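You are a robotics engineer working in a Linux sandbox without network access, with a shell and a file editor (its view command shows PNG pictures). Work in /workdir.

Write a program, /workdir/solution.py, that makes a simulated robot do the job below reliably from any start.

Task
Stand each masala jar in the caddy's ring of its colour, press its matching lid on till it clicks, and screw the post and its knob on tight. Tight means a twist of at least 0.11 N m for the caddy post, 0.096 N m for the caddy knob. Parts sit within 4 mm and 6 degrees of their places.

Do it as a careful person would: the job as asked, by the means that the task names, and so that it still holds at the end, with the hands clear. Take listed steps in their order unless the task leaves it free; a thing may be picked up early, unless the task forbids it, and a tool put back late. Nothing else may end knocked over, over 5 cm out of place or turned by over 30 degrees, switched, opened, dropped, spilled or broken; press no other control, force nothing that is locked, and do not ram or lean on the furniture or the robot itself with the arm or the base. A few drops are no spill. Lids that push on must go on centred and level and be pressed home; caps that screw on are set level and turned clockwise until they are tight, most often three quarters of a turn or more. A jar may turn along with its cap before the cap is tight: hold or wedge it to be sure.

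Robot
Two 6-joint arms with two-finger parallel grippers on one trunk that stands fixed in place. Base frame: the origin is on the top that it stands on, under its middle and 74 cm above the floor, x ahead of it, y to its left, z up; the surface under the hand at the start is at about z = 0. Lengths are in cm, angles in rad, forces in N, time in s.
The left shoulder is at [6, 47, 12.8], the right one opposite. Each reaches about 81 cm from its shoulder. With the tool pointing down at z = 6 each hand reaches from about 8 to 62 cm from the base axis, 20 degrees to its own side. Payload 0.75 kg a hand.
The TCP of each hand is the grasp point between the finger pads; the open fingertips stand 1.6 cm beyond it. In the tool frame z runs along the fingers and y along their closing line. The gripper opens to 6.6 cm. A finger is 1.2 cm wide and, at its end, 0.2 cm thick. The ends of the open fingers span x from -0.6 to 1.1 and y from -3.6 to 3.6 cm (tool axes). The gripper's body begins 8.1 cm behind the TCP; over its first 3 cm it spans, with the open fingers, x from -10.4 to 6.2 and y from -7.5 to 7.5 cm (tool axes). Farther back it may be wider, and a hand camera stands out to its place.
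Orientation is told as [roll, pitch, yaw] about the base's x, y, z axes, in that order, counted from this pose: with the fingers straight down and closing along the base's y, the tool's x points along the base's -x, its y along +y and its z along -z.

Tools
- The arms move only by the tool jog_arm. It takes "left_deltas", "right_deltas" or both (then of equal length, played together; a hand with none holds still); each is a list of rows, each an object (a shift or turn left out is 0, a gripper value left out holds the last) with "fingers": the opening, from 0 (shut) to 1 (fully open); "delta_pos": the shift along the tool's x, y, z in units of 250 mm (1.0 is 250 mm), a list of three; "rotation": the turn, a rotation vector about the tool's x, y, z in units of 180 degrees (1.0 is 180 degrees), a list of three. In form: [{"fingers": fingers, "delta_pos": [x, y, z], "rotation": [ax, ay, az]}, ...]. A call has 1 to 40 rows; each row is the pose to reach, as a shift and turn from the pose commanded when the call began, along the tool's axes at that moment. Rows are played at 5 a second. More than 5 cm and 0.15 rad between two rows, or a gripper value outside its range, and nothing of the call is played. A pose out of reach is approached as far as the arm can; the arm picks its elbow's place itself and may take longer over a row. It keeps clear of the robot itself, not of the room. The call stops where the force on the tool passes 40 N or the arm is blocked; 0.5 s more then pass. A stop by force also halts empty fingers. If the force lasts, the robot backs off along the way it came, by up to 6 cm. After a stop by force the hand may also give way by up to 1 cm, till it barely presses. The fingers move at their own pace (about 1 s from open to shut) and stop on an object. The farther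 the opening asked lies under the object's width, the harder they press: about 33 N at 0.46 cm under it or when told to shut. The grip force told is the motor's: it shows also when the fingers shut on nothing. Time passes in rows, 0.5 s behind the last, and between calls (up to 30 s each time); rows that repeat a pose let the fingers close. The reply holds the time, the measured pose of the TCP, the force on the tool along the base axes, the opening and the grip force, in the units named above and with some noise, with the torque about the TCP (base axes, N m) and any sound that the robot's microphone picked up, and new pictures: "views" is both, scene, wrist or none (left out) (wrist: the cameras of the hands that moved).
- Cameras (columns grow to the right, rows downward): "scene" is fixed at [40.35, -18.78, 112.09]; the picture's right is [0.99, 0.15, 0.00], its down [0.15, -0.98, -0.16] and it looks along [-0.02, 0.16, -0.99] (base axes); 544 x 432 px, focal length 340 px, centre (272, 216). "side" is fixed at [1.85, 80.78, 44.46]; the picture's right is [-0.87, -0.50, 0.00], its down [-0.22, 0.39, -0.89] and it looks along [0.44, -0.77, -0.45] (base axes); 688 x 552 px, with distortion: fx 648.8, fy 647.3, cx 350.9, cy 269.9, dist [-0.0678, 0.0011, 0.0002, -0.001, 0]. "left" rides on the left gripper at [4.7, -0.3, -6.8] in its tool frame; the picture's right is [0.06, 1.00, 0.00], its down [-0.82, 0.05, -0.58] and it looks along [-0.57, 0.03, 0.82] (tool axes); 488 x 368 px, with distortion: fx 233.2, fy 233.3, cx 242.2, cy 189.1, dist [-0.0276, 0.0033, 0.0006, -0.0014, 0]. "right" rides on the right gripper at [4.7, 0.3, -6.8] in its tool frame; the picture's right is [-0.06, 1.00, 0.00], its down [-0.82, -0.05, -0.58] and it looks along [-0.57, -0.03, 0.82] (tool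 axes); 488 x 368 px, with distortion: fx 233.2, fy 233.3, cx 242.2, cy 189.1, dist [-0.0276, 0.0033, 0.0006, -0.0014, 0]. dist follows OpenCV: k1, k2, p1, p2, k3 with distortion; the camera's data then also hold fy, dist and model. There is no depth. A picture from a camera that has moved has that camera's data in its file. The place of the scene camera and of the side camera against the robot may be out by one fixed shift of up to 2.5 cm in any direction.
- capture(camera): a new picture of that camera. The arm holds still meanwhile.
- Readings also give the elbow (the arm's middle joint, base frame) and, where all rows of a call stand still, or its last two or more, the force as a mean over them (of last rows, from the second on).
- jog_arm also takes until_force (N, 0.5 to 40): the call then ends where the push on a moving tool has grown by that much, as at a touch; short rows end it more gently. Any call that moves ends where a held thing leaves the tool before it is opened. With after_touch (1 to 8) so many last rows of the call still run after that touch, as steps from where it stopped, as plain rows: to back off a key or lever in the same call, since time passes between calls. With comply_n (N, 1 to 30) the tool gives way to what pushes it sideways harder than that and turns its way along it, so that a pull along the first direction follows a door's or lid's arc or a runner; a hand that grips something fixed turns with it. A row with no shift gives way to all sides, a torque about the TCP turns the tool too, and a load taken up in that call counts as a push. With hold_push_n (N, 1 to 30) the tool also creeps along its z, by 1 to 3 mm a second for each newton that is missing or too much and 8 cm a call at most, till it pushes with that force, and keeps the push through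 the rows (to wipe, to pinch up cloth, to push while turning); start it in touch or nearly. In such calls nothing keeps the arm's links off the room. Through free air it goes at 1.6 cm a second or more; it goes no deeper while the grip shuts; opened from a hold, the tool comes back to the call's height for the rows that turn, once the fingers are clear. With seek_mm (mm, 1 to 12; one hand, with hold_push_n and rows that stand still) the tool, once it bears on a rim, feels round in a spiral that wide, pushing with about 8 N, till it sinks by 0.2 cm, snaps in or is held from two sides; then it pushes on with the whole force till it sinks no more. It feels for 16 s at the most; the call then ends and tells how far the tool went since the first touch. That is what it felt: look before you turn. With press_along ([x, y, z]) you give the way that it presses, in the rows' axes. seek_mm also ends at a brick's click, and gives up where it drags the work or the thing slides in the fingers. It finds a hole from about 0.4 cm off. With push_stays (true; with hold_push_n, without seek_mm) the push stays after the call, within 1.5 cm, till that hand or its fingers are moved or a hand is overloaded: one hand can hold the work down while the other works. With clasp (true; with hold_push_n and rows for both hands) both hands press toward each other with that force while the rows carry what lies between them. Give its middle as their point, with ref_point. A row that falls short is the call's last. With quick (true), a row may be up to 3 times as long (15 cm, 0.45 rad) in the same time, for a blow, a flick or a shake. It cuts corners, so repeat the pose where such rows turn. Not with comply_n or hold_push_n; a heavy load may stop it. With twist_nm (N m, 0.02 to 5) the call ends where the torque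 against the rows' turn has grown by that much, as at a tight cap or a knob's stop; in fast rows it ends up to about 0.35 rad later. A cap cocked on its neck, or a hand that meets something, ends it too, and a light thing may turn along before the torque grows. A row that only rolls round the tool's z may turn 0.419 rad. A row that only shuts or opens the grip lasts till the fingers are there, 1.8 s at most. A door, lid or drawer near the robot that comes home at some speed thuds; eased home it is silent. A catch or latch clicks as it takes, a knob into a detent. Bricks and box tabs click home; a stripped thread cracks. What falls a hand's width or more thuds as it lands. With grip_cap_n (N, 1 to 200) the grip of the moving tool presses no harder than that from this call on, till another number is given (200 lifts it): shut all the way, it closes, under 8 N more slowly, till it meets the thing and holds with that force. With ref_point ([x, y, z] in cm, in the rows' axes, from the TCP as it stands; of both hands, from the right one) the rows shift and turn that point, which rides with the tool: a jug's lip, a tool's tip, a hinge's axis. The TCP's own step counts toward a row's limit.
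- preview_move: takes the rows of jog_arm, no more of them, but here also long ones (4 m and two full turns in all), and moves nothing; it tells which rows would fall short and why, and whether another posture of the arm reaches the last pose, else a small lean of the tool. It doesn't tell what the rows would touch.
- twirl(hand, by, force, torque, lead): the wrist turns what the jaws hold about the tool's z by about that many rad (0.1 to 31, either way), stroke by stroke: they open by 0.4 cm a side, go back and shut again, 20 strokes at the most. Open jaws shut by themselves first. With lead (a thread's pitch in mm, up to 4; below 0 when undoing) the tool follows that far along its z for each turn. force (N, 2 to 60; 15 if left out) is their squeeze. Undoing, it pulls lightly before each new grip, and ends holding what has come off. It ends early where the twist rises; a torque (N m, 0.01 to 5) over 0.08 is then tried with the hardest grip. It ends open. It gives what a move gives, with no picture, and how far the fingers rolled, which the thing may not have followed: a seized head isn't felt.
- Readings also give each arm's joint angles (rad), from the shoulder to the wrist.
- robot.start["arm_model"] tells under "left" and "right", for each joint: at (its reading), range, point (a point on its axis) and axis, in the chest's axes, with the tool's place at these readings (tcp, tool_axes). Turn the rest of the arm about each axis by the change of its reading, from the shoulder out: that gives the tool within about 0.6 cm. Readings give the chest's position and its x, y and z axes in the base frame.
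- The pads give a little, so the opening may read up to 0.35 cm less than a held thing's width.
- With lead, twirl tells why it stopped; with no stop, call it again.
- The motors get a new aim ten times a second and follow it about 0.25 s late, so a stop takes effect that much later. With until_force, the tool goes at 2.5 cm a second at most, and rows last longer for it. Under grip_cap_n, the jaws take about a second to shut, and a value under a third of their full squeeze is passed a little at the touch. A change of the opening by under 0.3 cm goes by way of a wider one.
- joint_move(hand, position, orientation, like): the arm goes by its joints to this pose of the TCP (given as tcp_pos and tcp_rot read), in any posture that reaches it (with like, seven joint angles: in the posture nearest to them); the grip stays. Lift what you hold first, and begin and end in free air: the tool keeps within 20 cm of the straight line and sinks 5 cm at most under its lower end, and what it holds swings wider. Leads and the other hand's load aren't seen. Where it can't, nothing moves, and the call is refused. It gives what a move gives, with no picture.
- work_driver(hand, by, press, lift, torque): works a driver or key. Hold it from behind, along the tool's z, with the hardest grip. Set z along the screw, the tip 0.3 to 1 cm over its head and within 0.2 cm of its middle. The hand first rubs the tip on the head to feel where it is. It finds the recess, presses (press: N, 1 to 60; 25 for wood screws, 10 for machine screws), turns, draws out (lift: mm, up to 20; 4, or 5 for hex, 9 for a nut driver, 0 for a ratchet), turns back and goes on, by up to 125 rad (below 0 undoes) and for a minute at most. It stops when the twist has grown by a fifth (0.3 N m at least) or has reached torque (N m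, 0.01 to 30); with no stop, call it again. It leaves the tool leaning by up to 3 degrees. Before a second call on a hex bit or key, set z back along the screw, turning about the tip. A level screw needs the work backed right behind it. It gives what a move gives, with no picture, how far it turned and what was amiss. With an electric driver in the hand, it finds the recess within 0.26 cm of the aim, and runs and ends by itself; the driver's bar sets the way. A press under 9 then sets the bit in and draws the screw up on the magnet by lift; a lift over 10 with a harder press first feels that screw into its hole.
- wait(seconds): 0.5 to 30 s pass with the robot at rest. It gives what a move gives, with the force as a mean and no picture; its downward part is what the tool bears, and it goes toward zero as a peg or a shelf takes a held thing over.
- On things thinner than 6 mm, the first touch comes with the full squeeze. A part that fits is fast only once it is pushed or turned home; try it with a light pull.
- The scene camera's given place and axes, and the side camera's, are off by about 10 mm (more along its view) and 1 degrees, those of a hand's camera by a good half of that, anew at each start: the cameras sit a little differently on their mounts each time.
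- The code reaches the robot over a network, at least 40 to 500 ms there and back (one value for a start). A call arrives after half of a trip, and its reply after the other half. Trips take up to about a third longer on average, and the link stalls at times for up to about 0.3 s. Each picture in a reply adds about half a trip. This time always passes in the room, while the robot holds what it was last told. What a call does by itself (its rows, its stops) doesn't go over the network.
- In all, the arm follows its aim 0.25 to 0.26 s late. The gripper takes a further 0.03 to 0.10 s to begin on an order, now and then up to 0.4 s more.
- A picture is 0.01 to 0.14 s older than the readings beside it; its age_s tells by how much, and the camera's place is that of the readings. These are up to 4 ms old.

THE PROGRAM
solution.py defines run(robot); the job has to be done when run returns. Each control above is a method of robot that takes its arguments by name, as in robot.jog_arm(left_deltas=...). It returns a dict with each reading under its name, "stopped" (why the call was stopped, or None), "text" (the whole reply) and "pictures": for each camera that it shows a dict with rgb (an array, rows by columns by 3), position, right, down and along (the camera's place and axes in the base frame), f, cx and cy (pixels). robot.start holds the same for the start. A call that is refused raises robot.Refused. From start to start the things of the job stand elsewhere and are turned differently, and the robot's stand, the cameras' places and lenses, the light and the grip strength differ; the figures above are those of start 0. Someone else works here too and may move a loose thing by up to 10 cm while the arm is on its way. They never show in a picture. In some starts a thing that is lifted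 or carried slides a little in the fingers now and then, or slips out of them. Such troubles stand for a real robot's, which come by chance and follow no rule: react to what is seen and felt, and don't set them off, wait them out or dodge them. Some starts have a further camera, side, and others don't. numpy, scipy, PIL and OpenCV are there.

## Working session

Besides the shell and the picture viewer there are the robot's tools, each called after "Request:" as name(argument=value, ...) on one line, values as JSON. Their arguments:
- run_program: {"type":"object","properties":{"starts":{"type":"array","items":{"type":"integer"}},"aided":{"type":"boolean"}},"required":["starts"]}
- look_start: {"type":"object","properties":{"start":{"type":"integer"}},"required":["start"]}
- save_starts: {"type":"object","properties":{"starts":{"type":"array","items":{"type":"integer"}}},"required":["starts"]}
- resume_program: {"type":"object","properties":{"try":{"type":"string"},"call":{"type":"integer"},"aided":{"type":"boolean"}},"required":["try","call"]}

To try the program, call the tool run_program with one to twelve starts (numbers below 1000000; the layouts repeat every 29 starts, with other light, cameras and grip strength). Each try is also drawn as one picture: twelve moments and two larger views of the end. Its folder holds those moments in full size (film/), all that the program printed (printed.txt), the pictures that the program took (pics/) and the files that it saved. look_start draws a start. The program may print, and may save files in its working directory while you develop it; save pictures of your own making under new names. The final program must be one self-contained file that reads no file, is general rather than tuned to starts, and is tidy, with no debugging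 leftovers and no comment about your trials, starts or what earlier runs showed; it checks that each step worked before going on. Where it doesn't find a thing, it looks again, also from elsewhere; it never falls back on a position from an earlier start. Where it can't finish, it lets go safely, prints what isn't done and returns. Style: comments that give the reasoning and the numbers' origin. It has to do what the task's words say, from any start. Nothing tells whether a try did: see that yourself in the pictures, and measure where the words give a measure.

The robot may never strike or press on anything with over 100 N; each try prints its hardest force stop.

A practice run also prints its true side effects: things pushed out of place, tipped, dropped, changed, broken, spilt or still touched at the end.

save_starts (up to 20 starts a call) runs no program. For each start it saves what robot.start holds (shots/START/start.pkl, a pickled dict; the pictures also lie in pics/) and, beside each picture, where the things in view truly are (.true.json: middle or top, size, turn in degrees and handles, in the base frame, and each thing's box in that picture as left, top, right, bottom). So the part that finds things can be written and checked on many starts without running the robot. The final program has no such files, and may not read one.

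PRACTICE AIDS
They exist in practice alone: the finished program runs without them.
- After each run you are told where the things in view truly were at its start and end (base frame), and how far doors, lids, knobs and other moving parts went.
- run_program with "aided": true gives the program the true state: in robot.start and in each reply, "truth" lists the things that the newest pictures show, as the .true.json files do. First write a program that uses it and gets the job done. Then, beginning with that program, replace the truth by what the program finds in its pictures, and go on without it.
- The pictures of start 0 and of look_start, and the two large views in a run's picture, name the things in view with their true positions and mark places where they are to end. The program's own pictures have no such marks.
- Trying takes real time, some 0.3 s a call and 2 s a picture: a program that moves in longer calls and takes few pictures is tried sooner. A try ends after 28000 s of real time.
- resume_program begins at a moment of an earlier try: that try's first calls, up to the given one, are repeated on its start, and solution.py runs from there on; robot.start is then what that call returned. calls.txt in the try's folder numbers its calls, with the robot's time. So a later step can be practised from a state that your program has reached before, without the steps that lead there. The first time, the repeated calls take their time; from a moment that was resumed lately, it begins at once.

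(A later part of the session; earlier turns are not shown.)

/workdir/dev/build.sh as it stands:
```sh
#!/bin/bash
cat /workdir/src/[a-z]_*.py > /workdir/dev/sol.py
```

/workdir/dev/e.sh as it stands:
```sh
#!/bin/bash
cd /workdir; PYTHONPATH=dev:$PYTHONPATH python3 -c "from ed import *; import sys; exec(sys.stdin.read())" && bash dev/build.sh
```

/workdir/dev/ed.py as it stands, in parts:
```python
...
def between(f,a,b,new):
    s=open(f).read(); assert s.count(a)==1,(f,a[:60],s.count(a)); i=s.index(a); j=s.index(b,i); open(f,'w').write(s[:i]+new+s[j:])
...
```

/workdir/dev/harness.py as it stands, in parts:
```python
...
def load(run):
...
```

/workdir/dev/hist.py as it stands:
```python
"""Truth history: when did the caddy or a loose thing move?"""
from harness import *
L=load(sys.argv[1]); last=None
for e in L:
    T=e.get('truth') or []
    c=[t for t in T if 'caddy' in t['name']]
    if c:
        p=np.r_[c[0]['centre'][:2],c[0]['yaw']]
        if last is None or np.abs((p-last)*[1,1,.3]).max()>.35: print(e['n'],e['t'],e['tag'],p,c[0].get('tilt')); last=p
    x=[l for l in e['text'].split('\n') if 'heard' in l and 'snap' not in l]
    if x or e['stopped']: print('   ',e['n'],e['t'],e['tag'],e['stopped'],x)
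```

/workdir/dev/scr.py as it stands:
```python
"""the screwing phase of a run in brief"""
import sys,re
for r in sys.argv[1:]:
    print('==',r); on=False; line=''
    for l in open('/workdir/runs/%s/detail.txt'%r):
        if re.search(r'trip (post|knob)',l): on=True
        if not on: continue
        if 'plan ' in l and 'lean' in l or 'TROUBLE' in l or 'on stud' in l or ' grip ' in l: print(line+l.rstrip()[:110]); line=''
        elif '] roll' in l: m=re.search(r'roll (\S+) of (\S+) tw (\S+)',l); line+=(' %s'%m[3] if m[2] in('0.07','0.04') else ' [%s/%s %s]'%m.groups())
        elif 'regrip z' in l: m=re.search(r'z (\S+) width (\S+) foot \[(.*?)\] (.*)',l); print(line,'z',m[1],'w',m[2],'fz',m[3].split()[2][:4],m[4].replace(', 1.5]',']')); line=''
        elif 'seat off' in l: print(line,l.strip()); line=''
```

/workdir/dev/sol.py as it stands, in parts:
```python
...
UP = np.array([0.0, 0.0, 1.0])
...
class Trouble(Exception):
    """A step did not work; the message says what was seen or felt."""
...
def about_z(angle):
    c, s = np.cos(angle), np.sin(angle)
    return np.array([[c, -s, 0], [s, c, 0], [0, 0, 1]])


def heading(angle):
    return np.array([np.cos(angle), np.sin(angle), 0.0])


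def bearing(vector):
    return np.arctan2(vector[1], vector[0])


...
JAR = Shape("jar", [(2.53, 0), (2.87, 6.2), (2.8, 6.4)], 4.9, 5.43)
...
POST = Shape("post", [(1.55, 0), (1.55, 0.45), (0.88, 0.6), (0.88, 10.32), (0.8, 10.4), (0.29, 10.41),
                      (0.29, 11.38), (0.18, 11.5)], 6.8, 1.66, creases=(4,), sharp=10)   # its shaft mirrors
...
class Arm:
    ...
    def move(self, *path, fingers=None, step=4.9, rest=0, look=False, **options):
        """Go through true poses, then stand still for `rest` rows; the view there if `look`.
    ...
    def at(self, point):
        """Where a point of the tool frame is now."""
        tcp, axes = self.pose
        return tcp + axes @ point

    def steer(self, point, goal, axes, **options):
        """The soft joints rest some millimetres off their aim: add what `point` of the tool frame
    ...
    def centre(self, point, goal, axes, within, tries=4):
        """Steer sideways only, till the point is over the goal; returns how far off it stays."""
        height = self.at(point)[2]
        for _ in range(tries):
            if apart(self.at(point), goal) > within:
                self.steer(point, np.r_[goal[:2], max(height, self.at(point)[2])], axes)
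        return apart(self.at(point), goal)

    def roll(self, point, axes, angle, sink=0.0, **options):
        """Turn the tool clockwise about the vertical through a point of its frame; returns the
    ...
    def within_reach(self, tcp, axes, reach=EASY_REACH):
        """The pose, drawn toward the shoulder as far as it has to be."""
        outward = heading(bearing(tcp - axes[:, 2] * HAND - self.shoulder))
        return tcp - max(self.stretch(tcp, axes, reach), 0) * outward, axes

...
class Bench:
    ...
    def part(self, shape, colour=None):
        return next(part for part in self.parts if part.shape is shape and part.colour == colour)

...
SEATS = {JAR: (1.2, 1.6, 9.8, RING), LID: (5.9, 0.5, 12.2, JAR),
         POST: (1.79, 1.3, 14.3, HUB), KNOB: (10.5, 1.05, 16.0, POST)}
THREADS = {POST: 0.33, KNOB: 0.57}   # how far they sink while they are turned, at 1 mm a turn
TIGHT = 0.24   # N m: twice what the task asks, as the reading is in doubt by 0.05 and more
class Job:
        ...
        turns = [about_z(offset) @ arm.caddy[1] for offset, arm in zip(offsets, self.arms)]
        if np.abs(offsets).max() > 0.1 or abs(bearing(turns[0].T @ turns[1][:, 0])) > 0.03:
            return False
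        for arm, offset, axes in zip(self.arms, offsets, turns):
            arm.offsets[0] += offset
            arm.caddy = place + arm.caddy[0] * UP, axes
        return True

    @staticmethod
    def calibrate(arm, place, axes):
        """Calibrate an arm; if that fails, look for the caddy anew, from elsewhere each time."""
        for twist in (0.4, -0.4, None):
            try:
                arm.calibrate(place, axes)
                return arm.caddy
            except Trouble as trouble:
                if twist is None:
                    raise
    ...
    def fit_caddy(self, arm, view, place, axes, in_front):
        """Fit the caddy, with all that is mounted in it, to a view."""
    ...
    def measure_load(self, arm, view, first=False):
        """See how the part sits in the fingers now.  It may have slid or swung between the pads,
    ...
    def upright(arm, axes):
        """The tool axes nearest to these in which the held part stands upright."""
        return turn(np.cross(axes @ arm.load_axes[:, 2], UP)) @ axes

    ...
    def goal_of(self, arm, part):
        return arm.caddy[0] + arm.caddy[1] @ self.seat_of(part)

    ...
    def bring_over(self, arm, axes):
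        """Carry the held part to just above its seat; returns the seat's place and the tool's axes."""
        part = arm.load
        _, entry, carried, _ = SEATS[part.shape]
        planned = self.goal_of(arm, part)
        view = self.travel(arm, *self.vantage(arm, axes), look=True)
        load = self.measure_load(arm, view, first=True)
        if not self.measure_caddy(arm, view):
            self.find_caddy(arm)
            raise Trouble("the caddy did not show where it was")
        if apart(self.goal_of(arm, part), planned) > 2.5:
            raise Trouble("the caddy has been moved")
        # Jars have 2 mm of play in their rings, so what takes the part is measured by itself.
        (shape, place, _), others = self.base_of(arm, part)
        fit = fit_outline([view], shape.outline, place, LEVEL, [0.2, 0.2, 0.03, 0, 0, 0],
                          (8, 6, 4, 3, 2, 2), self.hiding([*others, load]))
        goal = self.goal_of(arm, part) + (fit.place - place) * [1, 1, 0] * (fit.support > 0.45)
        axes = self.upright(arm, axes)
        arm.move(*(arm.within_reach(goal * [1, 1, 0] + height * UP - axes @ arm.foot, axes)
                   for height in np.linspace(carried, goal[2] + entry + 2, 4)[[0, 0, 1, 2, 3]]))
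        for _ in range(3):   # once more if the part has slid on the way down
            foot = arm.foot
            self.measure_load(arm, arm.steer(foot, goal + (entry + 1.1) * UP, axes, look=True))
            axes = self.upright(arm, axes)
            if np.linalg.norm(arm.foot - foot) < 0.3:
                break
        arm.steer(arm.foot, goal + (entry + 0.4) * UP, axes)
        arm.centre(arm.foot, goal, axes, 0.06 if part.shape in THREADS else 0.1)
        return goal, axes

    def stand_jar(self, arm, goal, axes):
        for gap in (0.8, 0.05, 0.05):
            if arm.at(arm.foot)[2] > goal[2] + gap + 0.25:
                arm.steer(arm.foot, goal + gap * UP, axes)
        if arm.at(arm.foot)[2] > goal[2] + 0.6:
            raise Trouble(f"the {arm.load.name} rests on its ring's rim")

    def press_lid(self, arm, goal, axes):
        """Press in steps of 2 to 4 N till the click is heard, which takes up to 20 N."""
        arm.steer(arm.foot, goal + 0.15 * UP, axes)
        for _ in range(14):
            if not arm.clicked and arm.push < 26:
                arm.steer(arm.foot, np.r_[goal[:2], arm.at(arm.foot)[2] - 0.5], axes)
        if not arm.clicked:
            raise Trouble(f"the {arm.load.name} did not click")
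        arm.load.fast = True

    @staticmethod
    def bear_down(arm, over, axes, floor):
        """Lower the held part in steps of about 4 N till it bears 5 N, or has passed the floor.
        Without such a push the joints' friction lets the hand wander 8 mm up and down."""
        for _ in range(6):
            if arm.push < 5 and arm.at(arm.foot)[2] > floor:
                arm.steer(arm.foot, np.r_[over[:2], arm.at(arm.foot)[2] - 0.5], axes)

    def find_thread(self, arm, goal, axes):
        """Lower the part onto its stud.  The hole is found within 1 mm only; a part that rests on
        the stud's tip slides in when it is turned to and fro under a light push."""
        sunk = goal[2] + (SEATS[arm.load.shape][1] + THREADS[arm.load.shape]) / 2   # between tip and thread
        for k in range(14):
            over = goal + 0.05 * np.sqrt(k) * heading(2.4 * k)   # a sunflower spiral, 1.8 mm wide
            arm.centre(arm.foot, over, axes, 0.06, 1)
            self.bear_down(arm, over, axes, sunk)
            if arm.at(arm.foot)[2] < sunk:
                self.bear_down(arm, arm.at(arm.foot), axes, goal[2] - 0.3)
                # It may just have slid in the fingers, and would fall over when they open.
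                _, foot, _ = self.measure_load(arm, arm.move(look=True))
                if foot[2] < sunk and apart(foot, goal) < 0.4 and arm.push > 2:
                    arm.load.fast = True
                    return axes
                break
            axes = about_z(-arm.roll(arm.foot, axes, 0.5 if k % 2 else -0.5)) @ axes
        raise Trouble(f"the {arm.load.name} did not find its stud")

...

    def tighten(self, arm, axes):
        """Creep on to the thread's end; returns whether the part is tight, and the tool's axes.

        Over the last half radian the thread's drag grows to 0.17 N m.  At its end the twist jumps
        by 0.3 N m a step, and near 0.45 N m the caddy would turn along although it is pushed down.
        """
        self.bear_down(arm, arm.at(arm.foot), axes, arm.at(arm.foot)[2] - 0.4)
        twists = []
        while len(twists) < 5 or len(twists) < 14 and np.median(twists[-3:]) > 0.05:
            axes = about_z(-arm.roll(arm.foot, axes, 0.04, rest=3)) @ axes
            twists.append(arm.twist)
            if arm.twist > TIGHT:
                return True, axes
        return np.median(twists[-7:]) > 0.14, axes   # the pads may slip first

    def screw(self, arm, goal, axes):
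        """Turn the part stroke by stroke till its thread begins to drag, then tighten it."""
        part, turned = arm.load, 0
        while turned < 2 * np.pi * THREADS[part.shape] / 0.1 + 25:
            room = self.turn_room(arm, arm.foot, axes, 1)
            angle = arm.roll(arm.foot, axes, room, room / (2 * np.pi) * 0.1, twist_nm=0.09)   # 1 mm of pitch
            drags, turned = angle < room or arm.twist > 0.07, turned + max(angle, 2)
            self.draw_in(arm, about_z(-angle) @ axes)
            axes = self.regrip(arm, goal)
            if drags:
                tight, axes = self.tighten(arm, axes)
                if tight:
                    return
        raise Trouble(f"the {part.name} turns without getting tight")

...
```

```bash
cd /workdir; grep -n "screw\|check_seat" runs/038_start113/replies.txt | sed -n '/^746:/,/^757:/p' | cut -c1-190; python3 dev/hist.py 2>/dev/null; cd dev; python3 hist.py 038_start113 | tail; python3 - <<'EOF'
from harness import *
L=load('038_start113')
for e in L:
    if 736<=e['n']<=754: print(e['n'],[l for l in e['text'].split('\n') if l.startswith('right_joint a')])
EOF
```

```text
746:745 t=2149.2 screw jog_arm {'right_deltas': 4} | [39.63, -6.0, 9.91] [0.007, 0.049, 2.988] F[-3.2, -4.1, 0.6] T[-0.02, -0.06, 0.24] w1.68 g32.9 | 
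747:746 t=2150.9 screw jog_arm {'right_deltas': 4} | [39.64, -5.98, 9.92] [0.005, 0.049, 2.95] F[-2.3, -4.1, -0.4] T[-0.06, -0.03, 0.26] w1.68 g33.0 | 
748:747 t=2152.7 screw jog_arm {'right_deltas': 4} | [39.65, -5.98, 9.92] [0.002, 0.049, 2.904] F[-2.4, -2.5, 1.3] T[-0.07, -0.02, 0.19] w1.69 g32.8 | 
749:748 t=2154.4 screw jog_arm {'right_deltas': 4} | [39.67, -5.98, 9.92] [0.0, 0.049, 2.859] F[-2.8, -3.3, 1.6] T[-0.06, 0.0, 0.23] w1.69 g33.2 | 
750:749 t=2156.2 screw jog_arm {'right_deltas': 4} | [39.69, -5.99, 9.92] [-0.002, 0.049, 2.819] F[-2.0, -2.5, 1.1] T[-0.08, 0.02, 0.18] w1.69 g33.2 | 
751:750 t=2157.9 screw jog_arm {'right_deltas': 4} | [39.73, -6.03, 9.9] [-0.003, 0.049, 2.775] F[-1.4, -2.2, 0.4] T[-0.06, 0.03, 0.13] w1.69 g33.4 | 
752:751 t=2159.6 screw jog_arm {'right_deltas': 4} | [39.75, -6.05, 9.9] [-0.007, 0.049, 2.728] F[1.2, -0.5, 4.0] T[-0.18, 0.11, 0.06] w1.69 g33.3 | 
753:752 t=2161.4 screw jog_arm {'right_deltas': 3, 'views': 'wrist'} | [39.84, -5.99, 9.78] [-0.012, 0.052, 2.709] F[2.5, 2.0, 1.6] T[-0.06, 0.2, 0.04] w3.68 g0.0 | 
754:753 t=2163.3 screw jog_arm {'right_deltas': 3} | [39.78, -5.86, 21.24] [-0.014, 0.049, 2.695] F[-2.7, -3.4, -1.5] T[-0.02, -0.01, -0.01] w3.68 g0.0 | 
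774:773 t=2211.8 screw jog_arm {'right_deltas': 17, 'twist_nm': 0.09} | [39.56, -5.9, 15.53] [0.071, 0.005, -1.566] F[-0.8, -3.0, -4.1] T[0.19, -0.24, 0.06] w3.62 g33.3 | 
775:774 t=2213.4 screw jog_arm {'right_deltas': 1} | [39.48, -5.98, 15.57] [0.068, 0.0, -1.567] F[-2.1, -3.5, -1.0] T[0.03, -0.09, -0.02] w6.32 g0.0 | 
776:775 t=2221.1 screw jog_arm {'right_deltas': 34} | [39.48, -5.94, 15.9] [0.011, 0.066, -2.962] F[-4.0, -4.4, -1.3] T[0.05, -0.09, 0.03] w6.32 g0.0 | 
777:776 t=2222.6 screw jog_arm {'right_deltas': 3, 'views': 'wrist'} | [39.52, -5.92, 16.11] [0.016, 0.061, -2.944] F[-4.4, -6.5, -2.4] T[0.12, -0.13, 0.03] w6.32 g0.0 | 
778:777 t=2224.3 screw jog_arm {'right_deltas': 1} | [39.61, -5.85, 16.08] [0.025, 0.044, -2.95] F[-5.9, -6.8, -1.9] T[0.09, -0.12, 0.03] w6.32 g0.0 | 
779:778 t=2226.4 screw jog_arm {'right_deltas': 1} | [39.66, -5.87, 16.08] [0.023, 0.042, -2.953] F[-2.6, -4.4, 0.0] T[0.12, -0.11, 0.01] w3.66 g32.7 | 
780:779 t=2234.1 screw jog_arm {'right_deltas': 34, 'twist_nm': 0.09} | [39.61, -5.8, 15.96] [0.042, -0.016, -1.562] F[1.2, 1.6, 3.3] T[-0.09, -0.18, 0.0] w3.66 g32.7 | 
781:780 t=2235.7 screw jog_arm {'right_deltas': 1} | [39.66, -5.84, 15.95] [0.046, -0.017, -1.569] F[-1.4, -1.3, 0.7] T[-0.01, 0.01, -0.02] w6.34 g0.1 | 
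782:781 t=2243.4 screw jog_arm {'right_deltas': 34} | [39.67, -5.77, 15.74] [0.024, 0.042, -2.957] F[2.5, 2.3, 2.4] T[-0.1, 0.11, 0.0] w6.34 g0.0 | 
783:782 t=2244.9 screw jog_arm {'right_deltas': 3, 'views': 'wrist'} | [39.63, -5.81, 15.46] [0.026, 0.038, -2.955] F[3.5, 4.6, 2.1] T[-0.07, 0.13, -0.02] w6.34 g0.0 | 
784:783 t=2246.6 screw jog_arm {'right_deltas': 1} | [39.62, -5.84, 15.27] [0.03, 0.037, -2.955] F[4.6, 5.6, 2.9] T[-0.1, 0.12, -0.01] w6.34 g0.1 | 
785:784 t=2248.1 screw jog_arm {'right_deltas': 1} | [39.61, -5.85, 15.27] [0.028, 0.035, -2.955] F[4.1, 5.3, 2.3] T[0.06, 0.07, 0.0] w3.62 g32.9 | 
786:785 t=2255.9 screw jog_arm {'right_deltas': 34, 'twist_nm': 0.09} | [39.6, -5.84, 15.25] [0.038, -0.019, -1.562] F[-2.6, -3.0, 0.0] T[0.25, -0.27, 0.07] w3.61 g33.4 | 
787:786 t=2257.4 screw jog_arm {'right_deltas': 1} | [39.61, -5.86, 15.26] [0.042, -0.023, -1.569] F[-0.6, -1.6, -2.0] T[0.13, -0.03, 0.02] w6.43 g0.0 | 
788:787 t=2265.2 screw jog_arm {'right_deltas': 34} | [39.5, -5.93, 15.73] [0.028, 0.035, -2.958] F[1.5, 1.0, -0.8] T[0.11, -0.08, -0.01] w6.43 g0.1 | 
789:788 t=2266.7 screw jog_arm {'right_deltas': 3, 'views': 'wrist'} | [39.5, -5.93, 15.88] [0.03, 0.035, -2.958] F[-3.4, -5.3, -2.5] T[0.14, 0.01, 0.0] w6.43 g0.0 | 
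790:789 t=2268.4 screw jog_arm {'right_deltas': 1} | [39.6, -5.81, 16.4] [0.023, 0.042, -2.957] F[-5.6, -6.6, -3.0] T[0.17, -0.06, -0.03] w6.43 g0.0 | 
791:790 t=2270.1 screw jog_arm {'right_deltas': 1} | [39.64, -5.84, 16.4] [0.023, 0.04, -2.958] F[-6.0, -7.4, -0.5] T[0.11, -0.15, 0.05] w3.64 g33.4 | 
792:791 t=2277.9 screw jog_arm {'right_deltas': 34, 'twist_nm': 0.09} | [39.59, -5.82, 16.29] [0.042, -0.017, -1.569] F[-3.1, -2.9, 2.5] T[0.05, 0.01, 0.02] w3.64 g33.2 | 
793:792 t=2279.4 screw jog_arm {'right_deltas': 1} | [39.66, -5.81, 16.3] [0.046, -0.019, -1.571] F[-5.7, -6.5, -2.6] T[0.17, -0.05, 0.03] w6.35 g0.0 | 
794:793 t=2287.2 screw jog_arm {'right_deltas': 34} | [39.71, -5.7, 15.66] [0.024, 0.042, -2.958] F[-0.9, -1.4, 0.5] T[0.06, 0.04, -0.02] w6.35 g0.0 | 
795:794 t=2288.8 screw jog_arm {'right_deltas': 3, 'views': 'wrist'} | [39.63, -5.84, 15.17] [0.031, 0.033, -2.957] F[4.9, 4.8, 2.0] T[-0.1, 0.13, -0.01] w6.35 g0.2 | 
796:795 t=2290.4 screw jog_arm {'right_deltas': 1} | [39.63, -5.81, 14.99] [0.031, 0.035, -2.951] F[3.8, 4.1, 0.5] T[0.0, 0.09, -0.01] w6.35 g0.1 | 
797:796 t=2291.5 screw jog_arm {'right_deltas': 1} | [39.59, -5.84, 15.46] [0.031, 0.035, -2.949] F[-2.0, -2.8, -2.9] T[0.12, -0.1, 0.02] w6.35 g0.1 | 
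798:797 t=2293.6 screw jog_arm {'right_deltas': 1} | [39.63, -5.84, 15.25] [0.031, 0.035, -2.948] F[-2.6, -1.9, -3.4] T[0.3, -0.14, 0.0] w3.61 g32.9 | 
799:798 t=2301.4 screw jog_arm {'right_deltas': 34, 'twist_nm': 0.09} | [39.47, -5.92, 15.21] [0.04, -0.026, -1.555] F[-2.8, -3.4, -5.0] T[0.18, -0.3, 0.05] w3.61 g33.1 | 
800:799 t=2303.0 screw jog_arm {'right_deltas': 1} | [39.48, -5.92, 15.23] [0.04, -0.024, -1.564] F[2.0, 2.0, -0.8] T[-0.12, 0.11, -0.02] w6.39 g0.0 | 
801:800 t=2310.8 screw jog_arm {'right_deltas': 34} | [39.63, -5.88, 16.37] [0.023, 0.044, -2.951] F[-0.6, -1.0, -0.3] T[0.03, 0.0, -0.01] w6.39 g0.0 | 
802:801 t=2312.3 screw jog_arm {'right_deltas': 3, 'views': 'wrist'} | [39.54, -5.99, 15.16] [0.031, 0.035, -2.95] F[5.7, 7.1, 1.8] T[-0.13, 0.12, 0.0] w6.39 g0.1 | 
803:802 t=2314.5 screw jog_arm {'right_deltas': 1} | [39.55, -5.97, 14.87] [0.031, 0.035, -2.948] F[3.1, 5.2, 0.2] T[0.05, 0.05, 0.0] w3.61 g33.0 | 
804:803 t=2322.2 screw jog_arm {'right_deltas': 34, 'twist_nm': 0.09} | [39.3, -5.87, 14.85] [0.042, -0.025, -1.557] F[-1.9, -2.3, -4.7] T[0.28, -0.24, 0.04] w3.62 g33.3 | 
805:804 t=2323.7 screw jog_arm {'right_deltas': 1} | [39.31, -5.87, 14.88] [0.042, -0.024, -1.56] F[4.1, 5.2, 1.4] T[-0.09, 0.1, 0.03] w6.35 g0.1 | 
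806:805 t=2331.4 screw jog_arm {'right_deltas': 34} | [39.4, -5.88, 16.12] [0.024, 0.044, -2.951] F[3.4, 4.6, 1.5] T[-0.09, 0.07, 0.03] w6.35 g0.0 | 
807:806 t=2333.0 screw jog_arm {'right_deltas': 3, 'views': 'wrist'} | [39.36, -5.94, 15.25] [0.029, 0.038, -2.951] F[5.9, 7.5, 2.7] T[-0.08, 0.16, -0.03] w6.35 g0.1 | 
808:807 t=2335.1 screw jog_arm {'right_deltas': 1} | [39.36, -5.95, 15.27] [0.029, 0.038, -2.95] F[5.5, 7.3, 0.1] T[-0.1, 0.08, 0.0] w3.59 g32.7 | 
809:808 t=2342.8 screw jog_arm {'right_deltas': 34, 'twist_nm': 0.09} | [39.3, -5.91, 15.23] [0.043, -0.019, -1.558] F[1.6, 3.4, 0.4] T[0.06, -0.01, 0.03] w3.59 g33.1 | 
810:809 t=2344.3 screw jog_arm {'right_deltas': 1} | [39.3, -5.91, 15.25] [0.043, -0.019, -1.562] F[0.3, 1.9, -1.1] T[0.01, 0.04, 0.04] w6.41 g0.0 | 
811:810 t=2352.2 screw jog_arm {'right_deltas': 34} | [39.3, -5.91, 15.65] [0.025, 0.042, -2.951] F[5.2, 6.4, 1.2] T[-0.12, 0.05, -0.02] w6.41 g0.1 | 
812:811 t=2353.7 screw jog_arm {'right_deltas': 3, 'views': 'wrist'} | [39.3, -5.9, 15.42] [0.025, 0.04, -2.951] F[4.5, 6.6, 1.7] T[-0.13, 0.14, -0.05] w6.41 g0.1 | 
813:812 t=2355.4 screw jog_arm {'right_deltas': 1} | [39.3, -5.91, 15.44] [0.025, 0.04, -2.951] F[1.3, 0.6, -0.4] T[0.03, 0.04, -0.02] w6.41 g0.1 | 
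814:813 t=2356.6 screw jog_arm {'right_deltas': 1} | [39.31, -5.91, 15.46] [0.024, 0.042, -2.95] F[-0.1, 0.0, -1.5] T[0.03, 0.0, -0.02] w6.41 g0.0 | 
815:814 t=2357.8 screw jog_arm {'right_deltas': 1} | [39.4, -5.88, 15.72] [0.021, 0.045, -2.949] F[-2.8, -3.9, -2.6] T[0.14, -0.11, 0.0] w6.41 g0.1 | 
816:815 t=2359.5 screw jog_arm {'right_deltas': 1} | [39.44, -5.9, 15.75] [0.021, 0.047, -2.949] F[-0.7, -0.8, -0.1] T[0.06, 0.04, 0.0] w3.66 g32.7 | 
817:816 t=2367.2 screw jog_arm {'right_deltas': 34, 'twist_nm': 0.09} | [39.17, -5.59, 15.71] [0.047, -0.014, -1.553] F[-2.3, 0.5, 0.2] T[-0.06, 0.0, 0.05] w3.66 g32.7 | 
818:817 t=2368.8 screw jog_arm {'right_deltas': 1} | [39.47, -5.84, 15.69] [0.049, -0.014, -1.56] F[-1.3, -1.7, -0.3] T[0.03, 0.06, 0.0] w6.36 g0.0 | 
819:818 t=2376.5 screw jog_arm {'right_deltas': 34} | [39.57, -5.93, 15.43] [0.023, 0.044, -2.951] F[-3.3, -3.8, -1.6] T[0.13, -0.08, 0.01] w6.36 g0.1 | 
820:819 t=2378.1 screw jog_arm {'right_deltas': 3, 'views': 'wrist'} | [39.33, -5.73, 15.46] [0.023, 0.043, -2.948] F[-0.6, 0.0, -1.0] T[0.1, -0.03, -0.01] w6.36 g0.0 | 
821:820 t=2379.8 screw jog_arm {'right_deltas': 1} | [39.32, -5.74, 15.45] [0.023, 0.043, -2.948] F[5.1, 4.5, 2.0] T[0.02, 0.07, -0.02] w6.36 g0.1 | 
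822:821 t=2380.9 screw jog_arm {'right_deltas': 1} | [39.22, -5.74, 15.33] [0.027, 0.04, -2.949] F[5.2, 5.9, 1.4] T[-0.09, 0.11, -0.01] w6.36 g0.1 | 
823:822 t=2382.9 screw jog_arm {'right_deltas': 1} | [39.16, -5.76, 14.97] [0.03, 0.04, -2.951] F[3.0, 3.4, 0.8] T[-0.1, 0.04, -0.01] w3.64 g33.0 | 
824:823 t=2385.9 screw jog_arm {'right_deltas': 34, 'twist_nm': 0.09} | [39.13, -5.76, 14.96] [-0.019, 0.047, 2.278] F[-2.1, -2.3, -0.1] T[0.24, -0.23, -0.13] w3.64 g33.2 | stopped in row 9 
825:824 t=2387.0 screw jog_arm {'right_deltas': 1} | [39.12, -5.76, 14.96] [-0.019, 0.047, 2.278] F[-2.5, -2.2, 0.0] T[0.13, -0.3, -0.11] w3.64 g32.9 | 
826:825 t=2388.6 screw jog_arm {'right_deltas': 1} | [39.11, -5.65, 15.38] [-0.024, 0.042, 2.285] F[-0.8, -0.7, -1.5] T[0.03, -0.1, 0.0] w6.3 g0.0 | 
827:826 t=2390.9 screw jog_arm {'right_deltas': 7} | [39.14, -5.63, 15.27] [0.023, 0.043, -3.004] F[3.7, 4.1, 1.0] T[-0.01, 0.0, 0.0] w6.3 g0.0 | 
828:827 t=2392.5 screw jog_arm {'right_deltas': 3, 'views': 'wrist'} | [39.13, -5.64, 15.29] [0.023, 0.043, -3.002] F[3.2, 5.9, 1.9] T[-0.03, 0.01, -0.06] w6.3 g0.0 | 
829:828 t=2394.2 screw jog_arm {'right_deltas': 1} | [39.02, -5.82, 14.82] [0.03, 0.037, -2.995] F[7.3, 9.4, 1.5] T[-0.1, 0.11, 0.01] w6.3 g0.1 | 
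830:829 t=2396.3 screw jog_arm {'right_deltas': 1} | [39.01, -5.82, 14.85] [0.028, 0.04, -2.993] F[1.1, 2.1, -0.9] T[0.14, -0.08, -0.05] w3.63 g33.1 | 
831:830 t=2397.5 screw jog_arm {'right_deltas': 1} | [39.01, -5.82, 14.84] [0.028, 0.042, -2.995] F[6.2, 10.0, 5.3] T[-0.29, 0.18, -0.03] w3.63 g32.7 | 
832:831 t=2399.3 screw jog_arm {'right_deltas': 4} | [39.01, -5.82, 14.85] [0.026, 0.042, -3.004] F[4.6, 7.1, 0.2] T[-0.28, 0.02, 0.19] w3.63 g32.6 | 
833:832 t=2401.0 screw jog_arm {'right_deltas': 4} | [39.01, -5.81, 14.85] [0.023, 0.044, -3.049] F[5.4, 5.9, 0.7] T[-0.21, 0.03, 0.16] w3.63 g32.6 | 
834:833 t=2402.7 screw jog_arm {'right_deltas': 4} | [39.01, -5.81, 14.84] [0.021, 0.044, -3.086] F[5.9, 7.8, 3.1] T[-0.26, 0.05, 0.18] w3.63 g32.2 | 
835:834 t=2404.4 screw jog_arm {'right_deltas': 4} | [39.01, -5.81, 14.84] [0.019, 0.045, -3.098] F[6.1, 6.2, 2.4] T[-0.4, 0.1, 0.42] w3.63 g33.0 | 
836:835 t=2406.4 screw jog_arm {'right_deltas': 3, 'views': 'wrist'} | [38.94, -5.85, 14.62] [0.019, 0.044, 3.135] F[5.4, 7.6, 2.4] T[-0.1, 0.14, 0.02] w6.33 g0.1 | 
837:836 t=2408.2 screw jog_arm {'right_deltas': 3} | [38.81, -5.87, 23.09] [-0.002, 0.056, 3.115] F[-5.8, -7.2, -3.4] T[0.03, -0.09, 0.01] w6.33 g0.2 | 
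0 0.0  [ 39.6  -6.5 -90. ] 0
    314 667.4 bring_over stopped in row 1 (right hand): the held thing left the tool; the commanded pose is now the measured one []
    731 2124.8 screw stopped in row 12 (right hand): the torque grew by the amount asked; the commanded pose is now the measured one []
816 2367.2 screw [ 39.2  -6.4 -93. ] 0
    823 2385.9 screw stopped in row 9 (right hand): the torque grew by the amount asked; the commanded pose is now the measured one []
736 ['right_joint angles: [0.902, 0.651, 0.0, 1.025, -0.047, 1.45, -2.361]']
737 ['right_joint angles: [0.902, 0.651, 0.0, 1.025, -0.047, 1.45, -2.361]']
738 ['right_joint angles: [0.902, 0.648, 0.0, 1.033, -0.047, 1.443, -2.347]']
739 ['right_joint angles: [0.902, 0.648, 0.0, 1.033, -0.047, 1.442, -2.311]']
740 ['right_joint angles: [0.902, 0.648, 0.0, 1.033, -0.047, 1.443, -2.276]']
741 ['right_joint angles: [0.902, 0.648, 0.0, 1.033, -0.047, 1.443, -2.234]']
742 ['right_joint angles: [0.902, 0.648, 0.0, 1.033, -0.047, 1.443, -2.192]']
743 ['right_joint angles: [0.902, 0.648, 0.0, 1.033, -0.047, 1.443, -2.154]']
744 ['right_joint angles: [0.902, 0.648, 0.0, 1.033, -0.047, 1.443, -2.117]']
745 ['right_joint angles: [0.901, 0.648, 0.0, 1.031, -0.047, 1.443, -2.08]']
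746 ['right_joint angles: [0.901, 0.648, 0.0, 1.031, -0.047, 1.443, -2.044]']
747 ['right_joint angles: [0.901, 0.648, 0.0, 1.031, -0.047, 1.443, -1.998]']
748 ['right_joint angles: [0.901, 0.649, 0.0, 1.031, -0.047, 1.443, -1.953]']
749 ['right_joint angles: [0.901, 0.649, 0.0, 1.031, -0.047, 1.443, -1.915]']
750 ['right_joint angles: [0.899, 0.649, 0.0, 1.031, -0.047, 1.443, -1.871]']
751 ['right_joint angles: [0.899, 0.649, 0.0, 1.031, -0.047, 1.443, -1.824]']
752 ['right_joint angles: [0.899, 0.649, 0.0, 1.035, -0.049, 1.435, -1.805]']
753 ['right_joint angles: [0.901, 0.731, 0.0, 0.499, -0.049, 1.887, -1.812]']
754 ['right_joint angles: [-0.07, -0.003, 0.0, 1.962, -0.03, 1.18, 0.031]']
```

```bash
cd /workdir; dev/e.sh <<'EOF'
between(G,'''        goal = self.goal_of(arm, part) + (fit.place - place) * [1, 1, 0] * (fit.support > 0.45)''','''    def press_lid(''','''        goal = self.goal_of(arm, part) + (fit.place - place) * [1, 1, 0] * (fit.support > 0.45)
        seat, axes = arm.caddy[1].T @ (goal - arm.caddy[0]), self.upright(arm, axes)
        arm.move(*(arm.within_reach(goal * [1, 1, 0] + height * UP - axes @ arm.foot, axes)
                   for height in np.linspace(carried, goal[2] + entry + 2, 4)[[0, 0, 1, 2, 3]]))
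        for _ in range(3):   # once more if the part has slid on the way down
            foot, view = arm.foot, arm.steer(arm.foot, goal + (entry + 1.1) * UP, axes, look=True)
            # The calibration shifts by up to 4 mm with the posture; the caddy round the load shows by how much.
            fit = self.fit_caddy(arm, view, *arm.caddy, [self.measure_load(arm, view)])
            if fit.support > 0.45:
                goal = fit.place + fit.axes @ seat
            axes = self.upright(arm, axes)
            if np.linalg.norm(arm.foot - foot) < 0.3:
                break
        arm.steer(arm.foot, goal + (entry + 0.4) * UP, axes)
        arm.centre(arm.foot, goal, axes, 0.06 if part.shape in THREADS else 0.1)
        return goal, axes

    @staticmethod
    def bear_down(arm, over, axes, floor, push=5):
        """Lower the held part in steps of about 4 N till it bears the push, or has passed the floor.
        Each step mends the sideways drift of the one before."""
        for _ in range(7):
            if arm.push < push and arm.at(arm.foot)[2] > floor:
                arm.steer(arm.foot, np.r_[over[:2], arm.at(arm.foot)[2] - 0.5], axes)

    def stand_jar(self, arm, goal, axes):
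        """Lower the jar into its ring; if it meets the rim, lift it and try 1.5 mm to each side."""
        for k in range(5):
            over = goal + 0.15 * (k > 0) * heading(bearing(arm.shoulder - goal) + k * np.pi / 2)
            if k:
                arm.steer(arm.foot, over + (SEATS[JAR][1] + 0.4) * UP, axes)
            self.bear_down(arm, over, axes, goal[2] + 0.15, 7)
            if arm.at(arm.foot)[2] < goal[2] + 0.5:
                return
        raise Trouble(f"the {arm.load.name} rests on its ring's rim")

''')
between(G,'''    @staticmethod
    def bear_down(arm, over, axes, floor):''','''    def find_thread(''','')
sub(G,'''        for k in range(14):
            over = goal + 0.05 * np.sqrt(k) * heading(2.4 * k)   # a sunflower spiral, 1.8 mm wide''','''        for k in range(18):
            over = goal + 0.06 * np.sqrt(k) * heading(2.4 * k)   # a sunflower spiral, out to 2.5 mm''')
between(G,'''    def tighten(''','''    def screw(''','''    def tighten(self, arm, axes):
        """Creep on to the thread's end; returns whether the part is tight, and the tool's axes.

        Over the last half radian the thread's drag grows to 0.17 N m.  At its end the twist jumps
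        by 0.25 N m a step, and near 0.45 N m the caddy would turn along although it is pushed down.
        """
        self.bear_down(arm, arm.at(arm.foot), axes, arm.at(arm.foot)[2] - 0.4)
        twists = []
        while len(twists) < 6 or len(twists) < 16 and np.median(twists[-3:]) > 0.05:
            axes = about_z(-arm.roll(arm.foot, axes, 0.03, rest=3)) @ axes
            twists.append(arm.twist)
            if arm.twist > TIGHT:
                return True, axes
        # The pads may slip first.  On the thin post a weak grip slips early; the knob's twist then
        # finishes it, as that passes through the post's thread as well.
        return sorted(twists)[-4] > (0.09 if arm.load.shape is POST else 0.18), axes

''')
EOF
sed -i "s/('0.07','0.04')/('0.07','0.04','0.03')/" dev/scr.py; grep -n "def bear_down" dev/sol.py
```

```text
1411:    def bear_down(arm, over, axes, floor, push=5):
```

```bash
cd /workdir; ls runs/038_start113/pics | sed -n '1,400p' | awk -F_ '$1>=100 && $1<=135' | grep png | tr '\n' ' '; cat dev/dv.py | head -40; cat dev/mont.py; cat dev/dry.py
```

```text
102_left.png 104_right.png 107_right.png 111_right.png 114_right.png 120_right.png 123_left.png 125_left.png 129_left.png 135_left.png import sys,os,pickle,time
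sys.path.insert(0,'/workdir/dev')
from sol import *
from mont import mont
np.set_printoptions(precision=3,suppress=True,linewidth=200)
def draw(view,P,S=3,col=(0,255,255),im=None,r=1.):
    if im is None: im=cv2.resize(view.rgb[...,::-1].copy(),None,fx=S,fy=S,interpolation=cv2.INTER_CUBIC)
    if P is not None:
      for u in (view.project(P)+.5)*S-.5:
        if np.abs(u).max()<1e4: cv2.circle(im,(int(round(u[0]*16)),int(round(u[1]*16))),int(16*r),col,-1,cv2.LINE_AA,4)
    return im
def world_outline(shape,view,place,axes=LEVEL):
    return place+shape.outline(axes.T@(view.eye-place))[0]@axes.T
def crop(im,view,place,S,half):
    u=(view.project(place)*S).astype(int); im=cv2.copyMakeBorder(im,half,half,half,half,0)
    u=np.clip(u,0,[im.shape[1]-2*half,im.shape[0]-2*half])
    return im[u[1]:u[1]+2*half,u[0]:u[0]+2*half]
class Fake:
    def __init__(s,start): s.start=start
def view_of(arm,e):
    arm.reply=e; return arm.view()
def calibrated(log,h):
    arm=Arm(Fake(log[0]),h); t=[t for t in log[0]['truth'] if 'caddy' in t['name']][0]; arm.caddy=(np.array(t['centre'])*[1,1,0],LEVEL)
    V=[view_of(arm,e) for e in log if e['tag']=='cal' and not e['stopped'] and h in e['pictures']]
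    F=[match_rings(v,*arm.caddy) for v in V]; k=[i for i,f in enumerate(F) if f.support>.6]
    rms=arm.adjust([V[i] for i in k],[F[i].matches[0] for i in k],arm.match_fingers(V))
    print(h,len(k),'rms %.2f'%rms,np.degrees(arm.offsets),arm.mount[0],arm.caddy[0],np.degrees(bearing(arm.caddy[1][:,0])))
    return arm
import sys,cv2,numpy as np
def mont(ims,cols,out,S=1):
    ims=[cv2.resize(i,None,fx=S,fy=S,interpolation=cv2.INTER_CUBIC if S>1 else cv2.INTER_AREA) if S!=1 else i for i in ims]
    H=max(i.shape[0] for i in ims); W=max(i.shape[1] for i in ims); rows=-(-len(ims)//cols)
    M=np.zeros((rows*H,cols*W,3),np.uint8)
    for k,i in enumerate(ims): M[k//cols*H:k//cols*H+i.shape[0],k%cols*W:k%cols*W+i.shape[1]]=i
    cv2.imwrite(out,M)
if __name__=='__main__':
    out,cols,S=sys.argv[1],int(sys.argv[2]),float(sys.argv[3]); ims=[]
    for f in sys.argv[4:]:
        i=cv2.imread(f); cv2.putText(i,f.split('/')[-1][:-4],(3,14),0,.45,(0,255,255),1); ims.append(i)
    mont(ims,cols,out,S)
"""Kinematic dry run: perfect perception, exact arm.  Checks limits and room along every row."""
import sys,pickle,io,contextlib,time; sys.path.insert(0,'/workdir/dev')
import sol; from sol import *
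from lay import things
np.set_printoptions(precision=2,suppress=True,linewidth=200)
class Refused(Exception): pass
class Mock:
    Refused=Refused
    def __init__(s,n):
        s.start=pickle.load(open('/workdir/shots/%d/start.pkl'%(n%29),'rb')); s.r=dict(s.start); s.t=0; s.calls=0
        s.pose={h:(np.array(s.r[h+'_tcp_pos']),Rotation.from_euler('xyz',s.r[h+'_tcp_rot']).as_matrix()@FINGERS_DOWN) for h in SHOULDER}
        s.notes=[]; s.job=None; s.part=None; s.turned=0; s.worst=(9,''); s.high=0
    def jog_arm(s,views=None,twist_nm=None,grip_cap_n=None,**k):
        (key,rows),=k.items(); h=key.split('_')[0]; p0,a0=last=s.pose[h]; s.calls+=1; stopped=None
        arm=[a for a in s.job.arms if a.side==h][0]; stack=[]; f=sys._getframe(1)
        while f: stack.append(f.f_code.co_name); f=f.f_back
        who='/'.join(x for x in stack[::-1] if x not in('<module>','one','trip','move','swing','steer','centre','work','mount'))
        assert len(rows)<=40
        for i,row in enumerate(rows):
            p,a=p0+a0@np.array(row['delta_pos'])*25,a0@turn(np.array(row['rotation'])*np.pi)
            assert np.linalg.norm(p-last[0])<5.0001 and np.linalg.norm(turn_vector(last[1].T@a))<.15001,(who,i)
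            q=inverse(h,p,a); ql=inverse(h,*last)
            if (q<JOINT_LOW-[0,0,.03,0,0,0]).any() or (q>JOINT_HIGH).any() or np.abs(q-ql).max()>.6: s.notes.append('LIMIT %s %s %s %s'%(s.part and s.part.name,who,q,ql))
            if 'fingers' in row:
                w=row['fingers']*OPEN; s.r[h+'_width']=max(w,s.part.shape.width) if w<.01 else w
            b=s.job.bench
            if b is not None:
                tp=arm.to_true(p,a); load=np.zeros((0,4))
                if arm.load and 'travel' in who: load=np.c_[arm.foot+circles(np.zeros((1,3)),arm.load.shape.radius,8)[0]@arm.load_axes.T,np.zeros(8)]
                if arm.load and 'travel' in who and (i<3 or len(rows)-i<4): load=np.zeros((0,4))
                skip=s.part if (arm.load or 'travel' not in who) else None
                room=b.arm_room(arm,[tp],s.r[h+'_width'],skip,0,load)[0]
                if room<s.worst[0]: s.worst=(round(room,2),'%s %s row %d/%d %s'%(s.part and s.part.name,who,i,len(rows),why(b,arm,tp,s.r[h+'_width'],skip,load)))
                if 'travel' in who and 'overview' not in who: s.high=max(s.high,p[2])
            last=p,a; s.t+=.2
            if 'screw' in who and 'regrip' not in who:
                s.turned+=.145
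                if twist_nm and s.turned>17: stopped='twist'; break
            if 'screw' not in who: s.turned=0
        s.t+=.7+.2*(views is not None); s.pose[h]=last
        s.r[h+'_tcp_pos']=list(last[0]); s.r[h+'_tcp_rot']=list(Rotation.from_matrix(last[1]@FINGERS_DOWN).as_euler('xyz'))
        s.r[h+'_ft_torque']=list(-last[1][:,2]*(.04+max(s.turned-17,0)*.45)); s.r[h+'_force']=[0,0,6 if 'bear_down' in who and arm.at(arm.foot)[2]<job_goal(s,arm)+.8 or 'find_thread' in who and 'bear' not in who and 'centre' not in who else 0]; s.r.update(stopped=stopped,text='heard: snap' if 'press_lid' in who else '',t=s.t)
        return dict(s.r)
def job_goal(s,arm): return s.job.goal_of(arm,arm.load)[2]
def why(b,arm,tp,w,skip,load):
    balls=np.vstack([hand_points(w),load]); P=tp[0]+balls[:,:3]@tp[1].T; r=b.room(P[:,None],balls[:,3:],skip); k=r.argmin(); q=inverse(arm.side,*tp)
    el=tp[0]; e=b.elbow_room(arm,[tp])[0]
    if e<r[k]: return 'elbow %s q %s'%(el,q)
    near=[p.name for p in b.parts if p is not skip and apart(p.place,P[k])<p.shape.radius+balls[k,3]+r[k]+.1]
    return 'ball %s at %s furn %.1f %s'%(balls[k,:3],P[k],b.furniture_room(P[k]),near)
class V:
    def mask(s,p): pass
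def view(arm):
    v=V(); v.tcp,v.tool=arm.pose; v.eye=v.tcp; return v
def fit(views,outline,place,axes,*a,**k):
    f=Fit(place,axes); f.support=.9; f.count=200; f.spread=np.full(6,.01); return f
sol.Arm.view=view; Job.vantage0=Job.vantage; sol.fit_outline=fit; Job.spot=lambda s,arm,part,view:True; sol.scan=lambda *a:[]
Job.measure_caddy=lambda s,arm,view,*a,**k:True; sol.fit_close=lambda v,sh,p:fit(0,0,p,LEVEL); Job.vantage=lambda s,arm,axes:arm.within_reach(s.goal_of(arm,arm.load)*[1,1,0]+SEATS[arm.load.shape][2]*UP-axes@arm.foot,axes)
Job.measure_load=lambda s,arm,view,**k:(arm.load.shape,arm.at(arm.foot),LEVEL)
def one(n):
    g=np.random.default_rng(n); R=Mock(n); job=R.job=Job(R); T=things(n%29)
    c=[t for t in T if 'caddy' in t['name']][0]; mid=np.array(c['centre'])*[1,1,0]; b=Bench(mid)
    for arm in job.arms: arm.offsets=np.radians(g.normal(size=6)*[.2,.6,.6,2,2,2]); arm.caddy=(mid,about_z(np.radians(c['yaw'])+(n>=29)*g.uniform(0,6.3)))
    job.arms[1].caddy=job.arms[0].caddy
    for sh in (JAR,LID):
        P=[np.r_[t['centre'][:2],t['foot_top_z'][0]] for t in T if t['name'].endswith(sh.name)]
        for p,i in zip(P,g.permutation(8)): b.part(sh,COLOURS[i]).place=p
    for p in b.parts:
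        while p.place is None:
            b.wall=68.7 if n%29 in(1,12,13) else 73.7; x=np.array([g.uniform(6,66),mid[1]+g.choice([-1,1])*g.uniform(20,57),.2])
            if b.is_table(x) and b.furniture_room(x)>5 and 13.5<min(apart(x,s) for s in SHOULDER.values())<62.5 and all(q.place is None or apart(q.place,x)>8.5 for q in b.parts): p.place=x
    for a in job.arms[::-1]: a.swing(*job.parking(a)); a.parked=True
    job.bench=b; b.wall=68.7 if n%29 in(1,12,13) else 73.7
    for arm in job.arms:
        job.overview(arm); job.overview(arm,1)
    R.t=0; trips=0; t=time.time()
    for part in job.order():
        R.part=part
        try:
            for k in range(4):
                if part.seat is None:
                    with contextlib.redirect_stdout(io.StringIO()): job.trip(part)
                    trips+=1
            assert part.seat is not None
        except Trouble as e:
            R.notes.append('TROUBLE %s %s %s'%(part.name,part.place,e)); part.seat=job.seat_of(part); part.place=job.goal_of(job.arms[0],part)
            for a in job.arms: a.load=None
    job.use(None)
    print(n,'trips',trips,'t %.0f'%R.t,'calls',R.calls,'high %.0f'%R.high,'room',*R.worst,*['\n   '+x for x in R.notes[:3]],flush=True)
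if __name__=='__main__':
    for n in range(int(sys.argv[1]),int(sys.argv[2])): one(n)
```

```bash
cd /workdir; sed -i 's/len(twists) < 16 and/len(twists) < 20 and/' src/g_job.py; bash dev/build.sh; python3 - <<'EOF'
import glob,re,numpy as np
for f in sorted(glob.glob('runs/0[23]*/detail.txt')):
    part=None; out=[]; n=0
    for l in open(f):
        m=re.match(r'\[\d+ t=.*\] trip (.*)',l)
        if m: part=m[1].strip(); n+=1
        m=re.match(r'\s+\[(\d+)\] load: d \[(.*?)\] turn \[(.*?)\]',l)
        if m:
            d=np.array(m[2].split(),float); t=np.array(m[3].split(),float)
            if np.linalg.norm(d)>0.36 or abs(t[1])>4: out.append('%s@%s dx%.2f dz%.2f sw%.0f'%(part,m[1],d[0],d[2],t[1]))
    if n>8: print(f[5:-11],n,out)
EOF
grep -n "^\[3[6-9][0-9] \|TROUBLE\|load:\|width" runs/030_start101/detail.txt | awk -F: '$1>0' | sed -n '/\[37[0-9] /,/\[39[0-9] /p' | cut -c1-200 | head -30
```

```text
021_start8 9 []
030_start101 41 ['red jar@170 dx-0.48 dz-0.44 sw-5', 'green jar@290 dx0.34 dz-0.34 sw-0', 'orange jar@328 dx-0.28 dz-0.40 sw-3', 'white jar@480 dx0.33 dz-0.33 sw1', 'pink jar@496 dx-0.04 dz-0.58 sw3', 'pink jar@498 dx0.04 dz0.66 sw-2']
030_start102 32 []
031_start103 31 ['red jar@93 dx-0.45 dz-0.52 sw-8', 'white jar@166 dx0.30 dz-0.32 sw1']
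031_start104 24 ['purple jar@144 dx0.12 dz-1.21 sw1']
031_start105 31 ['orange jar@177 dx-0.03 dz-0.47 sw-0', 'post@399 dx-0.55 dz3.51 sw-4']
031_start106 23 []
036_start103 23 ['yellow jar@65 dx-0.35 dz-0.21 sw-1', 'purple jar@109 dx-0.10 dz-0.47 sw1', 'purple jar@111 dx-0.04 dz0.56 sw-2', 'white jar@154 dx0.29 dz-0.34 sw0']
036_start108 22 ['red jar@54 dx-0.40 dz-0.03 sw0', 'red jar@56 dx-0.08 dz0.14 sw-4', 'blue lid@195 dx-0.13 dz0.14 sw-5']
036_start109 23 []
036_start110 22 []
038_start111 27 ['yellow jar@161 dx0.37 dz-0.39 sw-0', 'purple jar@255 dx0.34 dz-0.41 sw0']
038_start112 25 ['white jar@148 dx0.45 dz-0.46 sw-0', 'yellow lid@215 dx0.17 dz-0.09 sw6']
038_start113 33 ['red lid@195 dx0.05 dz0.68 sw-1', 'purple lid@312 dx-0.04 dz0.54 sw-1']
038_start121 22 ['white jar@112 dx0.29 dz-0.34 sw0', 'purple jar@159 dx0.30 dz-0.36 sw-0']
888:[375 t=719.1] trip orange jar
889:[375 t=719.1] plan orange jar
891:[375 t=719.1] pick right orange jar 
897:  width 5.36 grip 33.1
898:[381 t=727.7] bring_over right 
899:  [382] load: d [-0.011  0.034 -0.161] turn [ 0.075 -0.137 -0.   ] foot [0.426 0.034 5.895] at [27.776  1.302 10.148]
908:[382 t=731.3] find_caddy right
933:  TROUBLE in find_caddy the caddy is not to be seen
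934:  TROUBLE in bring_over the caddy is not to be seen
935:  TROUBLE in trip the caddy is not to be seen
936:[385 t=744.6] recover
937:[387 t=746.7] put_down right  
938:  TROUBLE in put_down the right arm stopped: stopped in row 18 (right hand): the held thing left the tool; the commanded pose is now the measured one
939:  TROUBLE in recover the right arm stopped: stopped in row 18 (right hand): the held thing left the tool; the commanded pose is now the measured one
940:[388 t=751.8] recover
941:[391 t=754.6] trip orange jar
```

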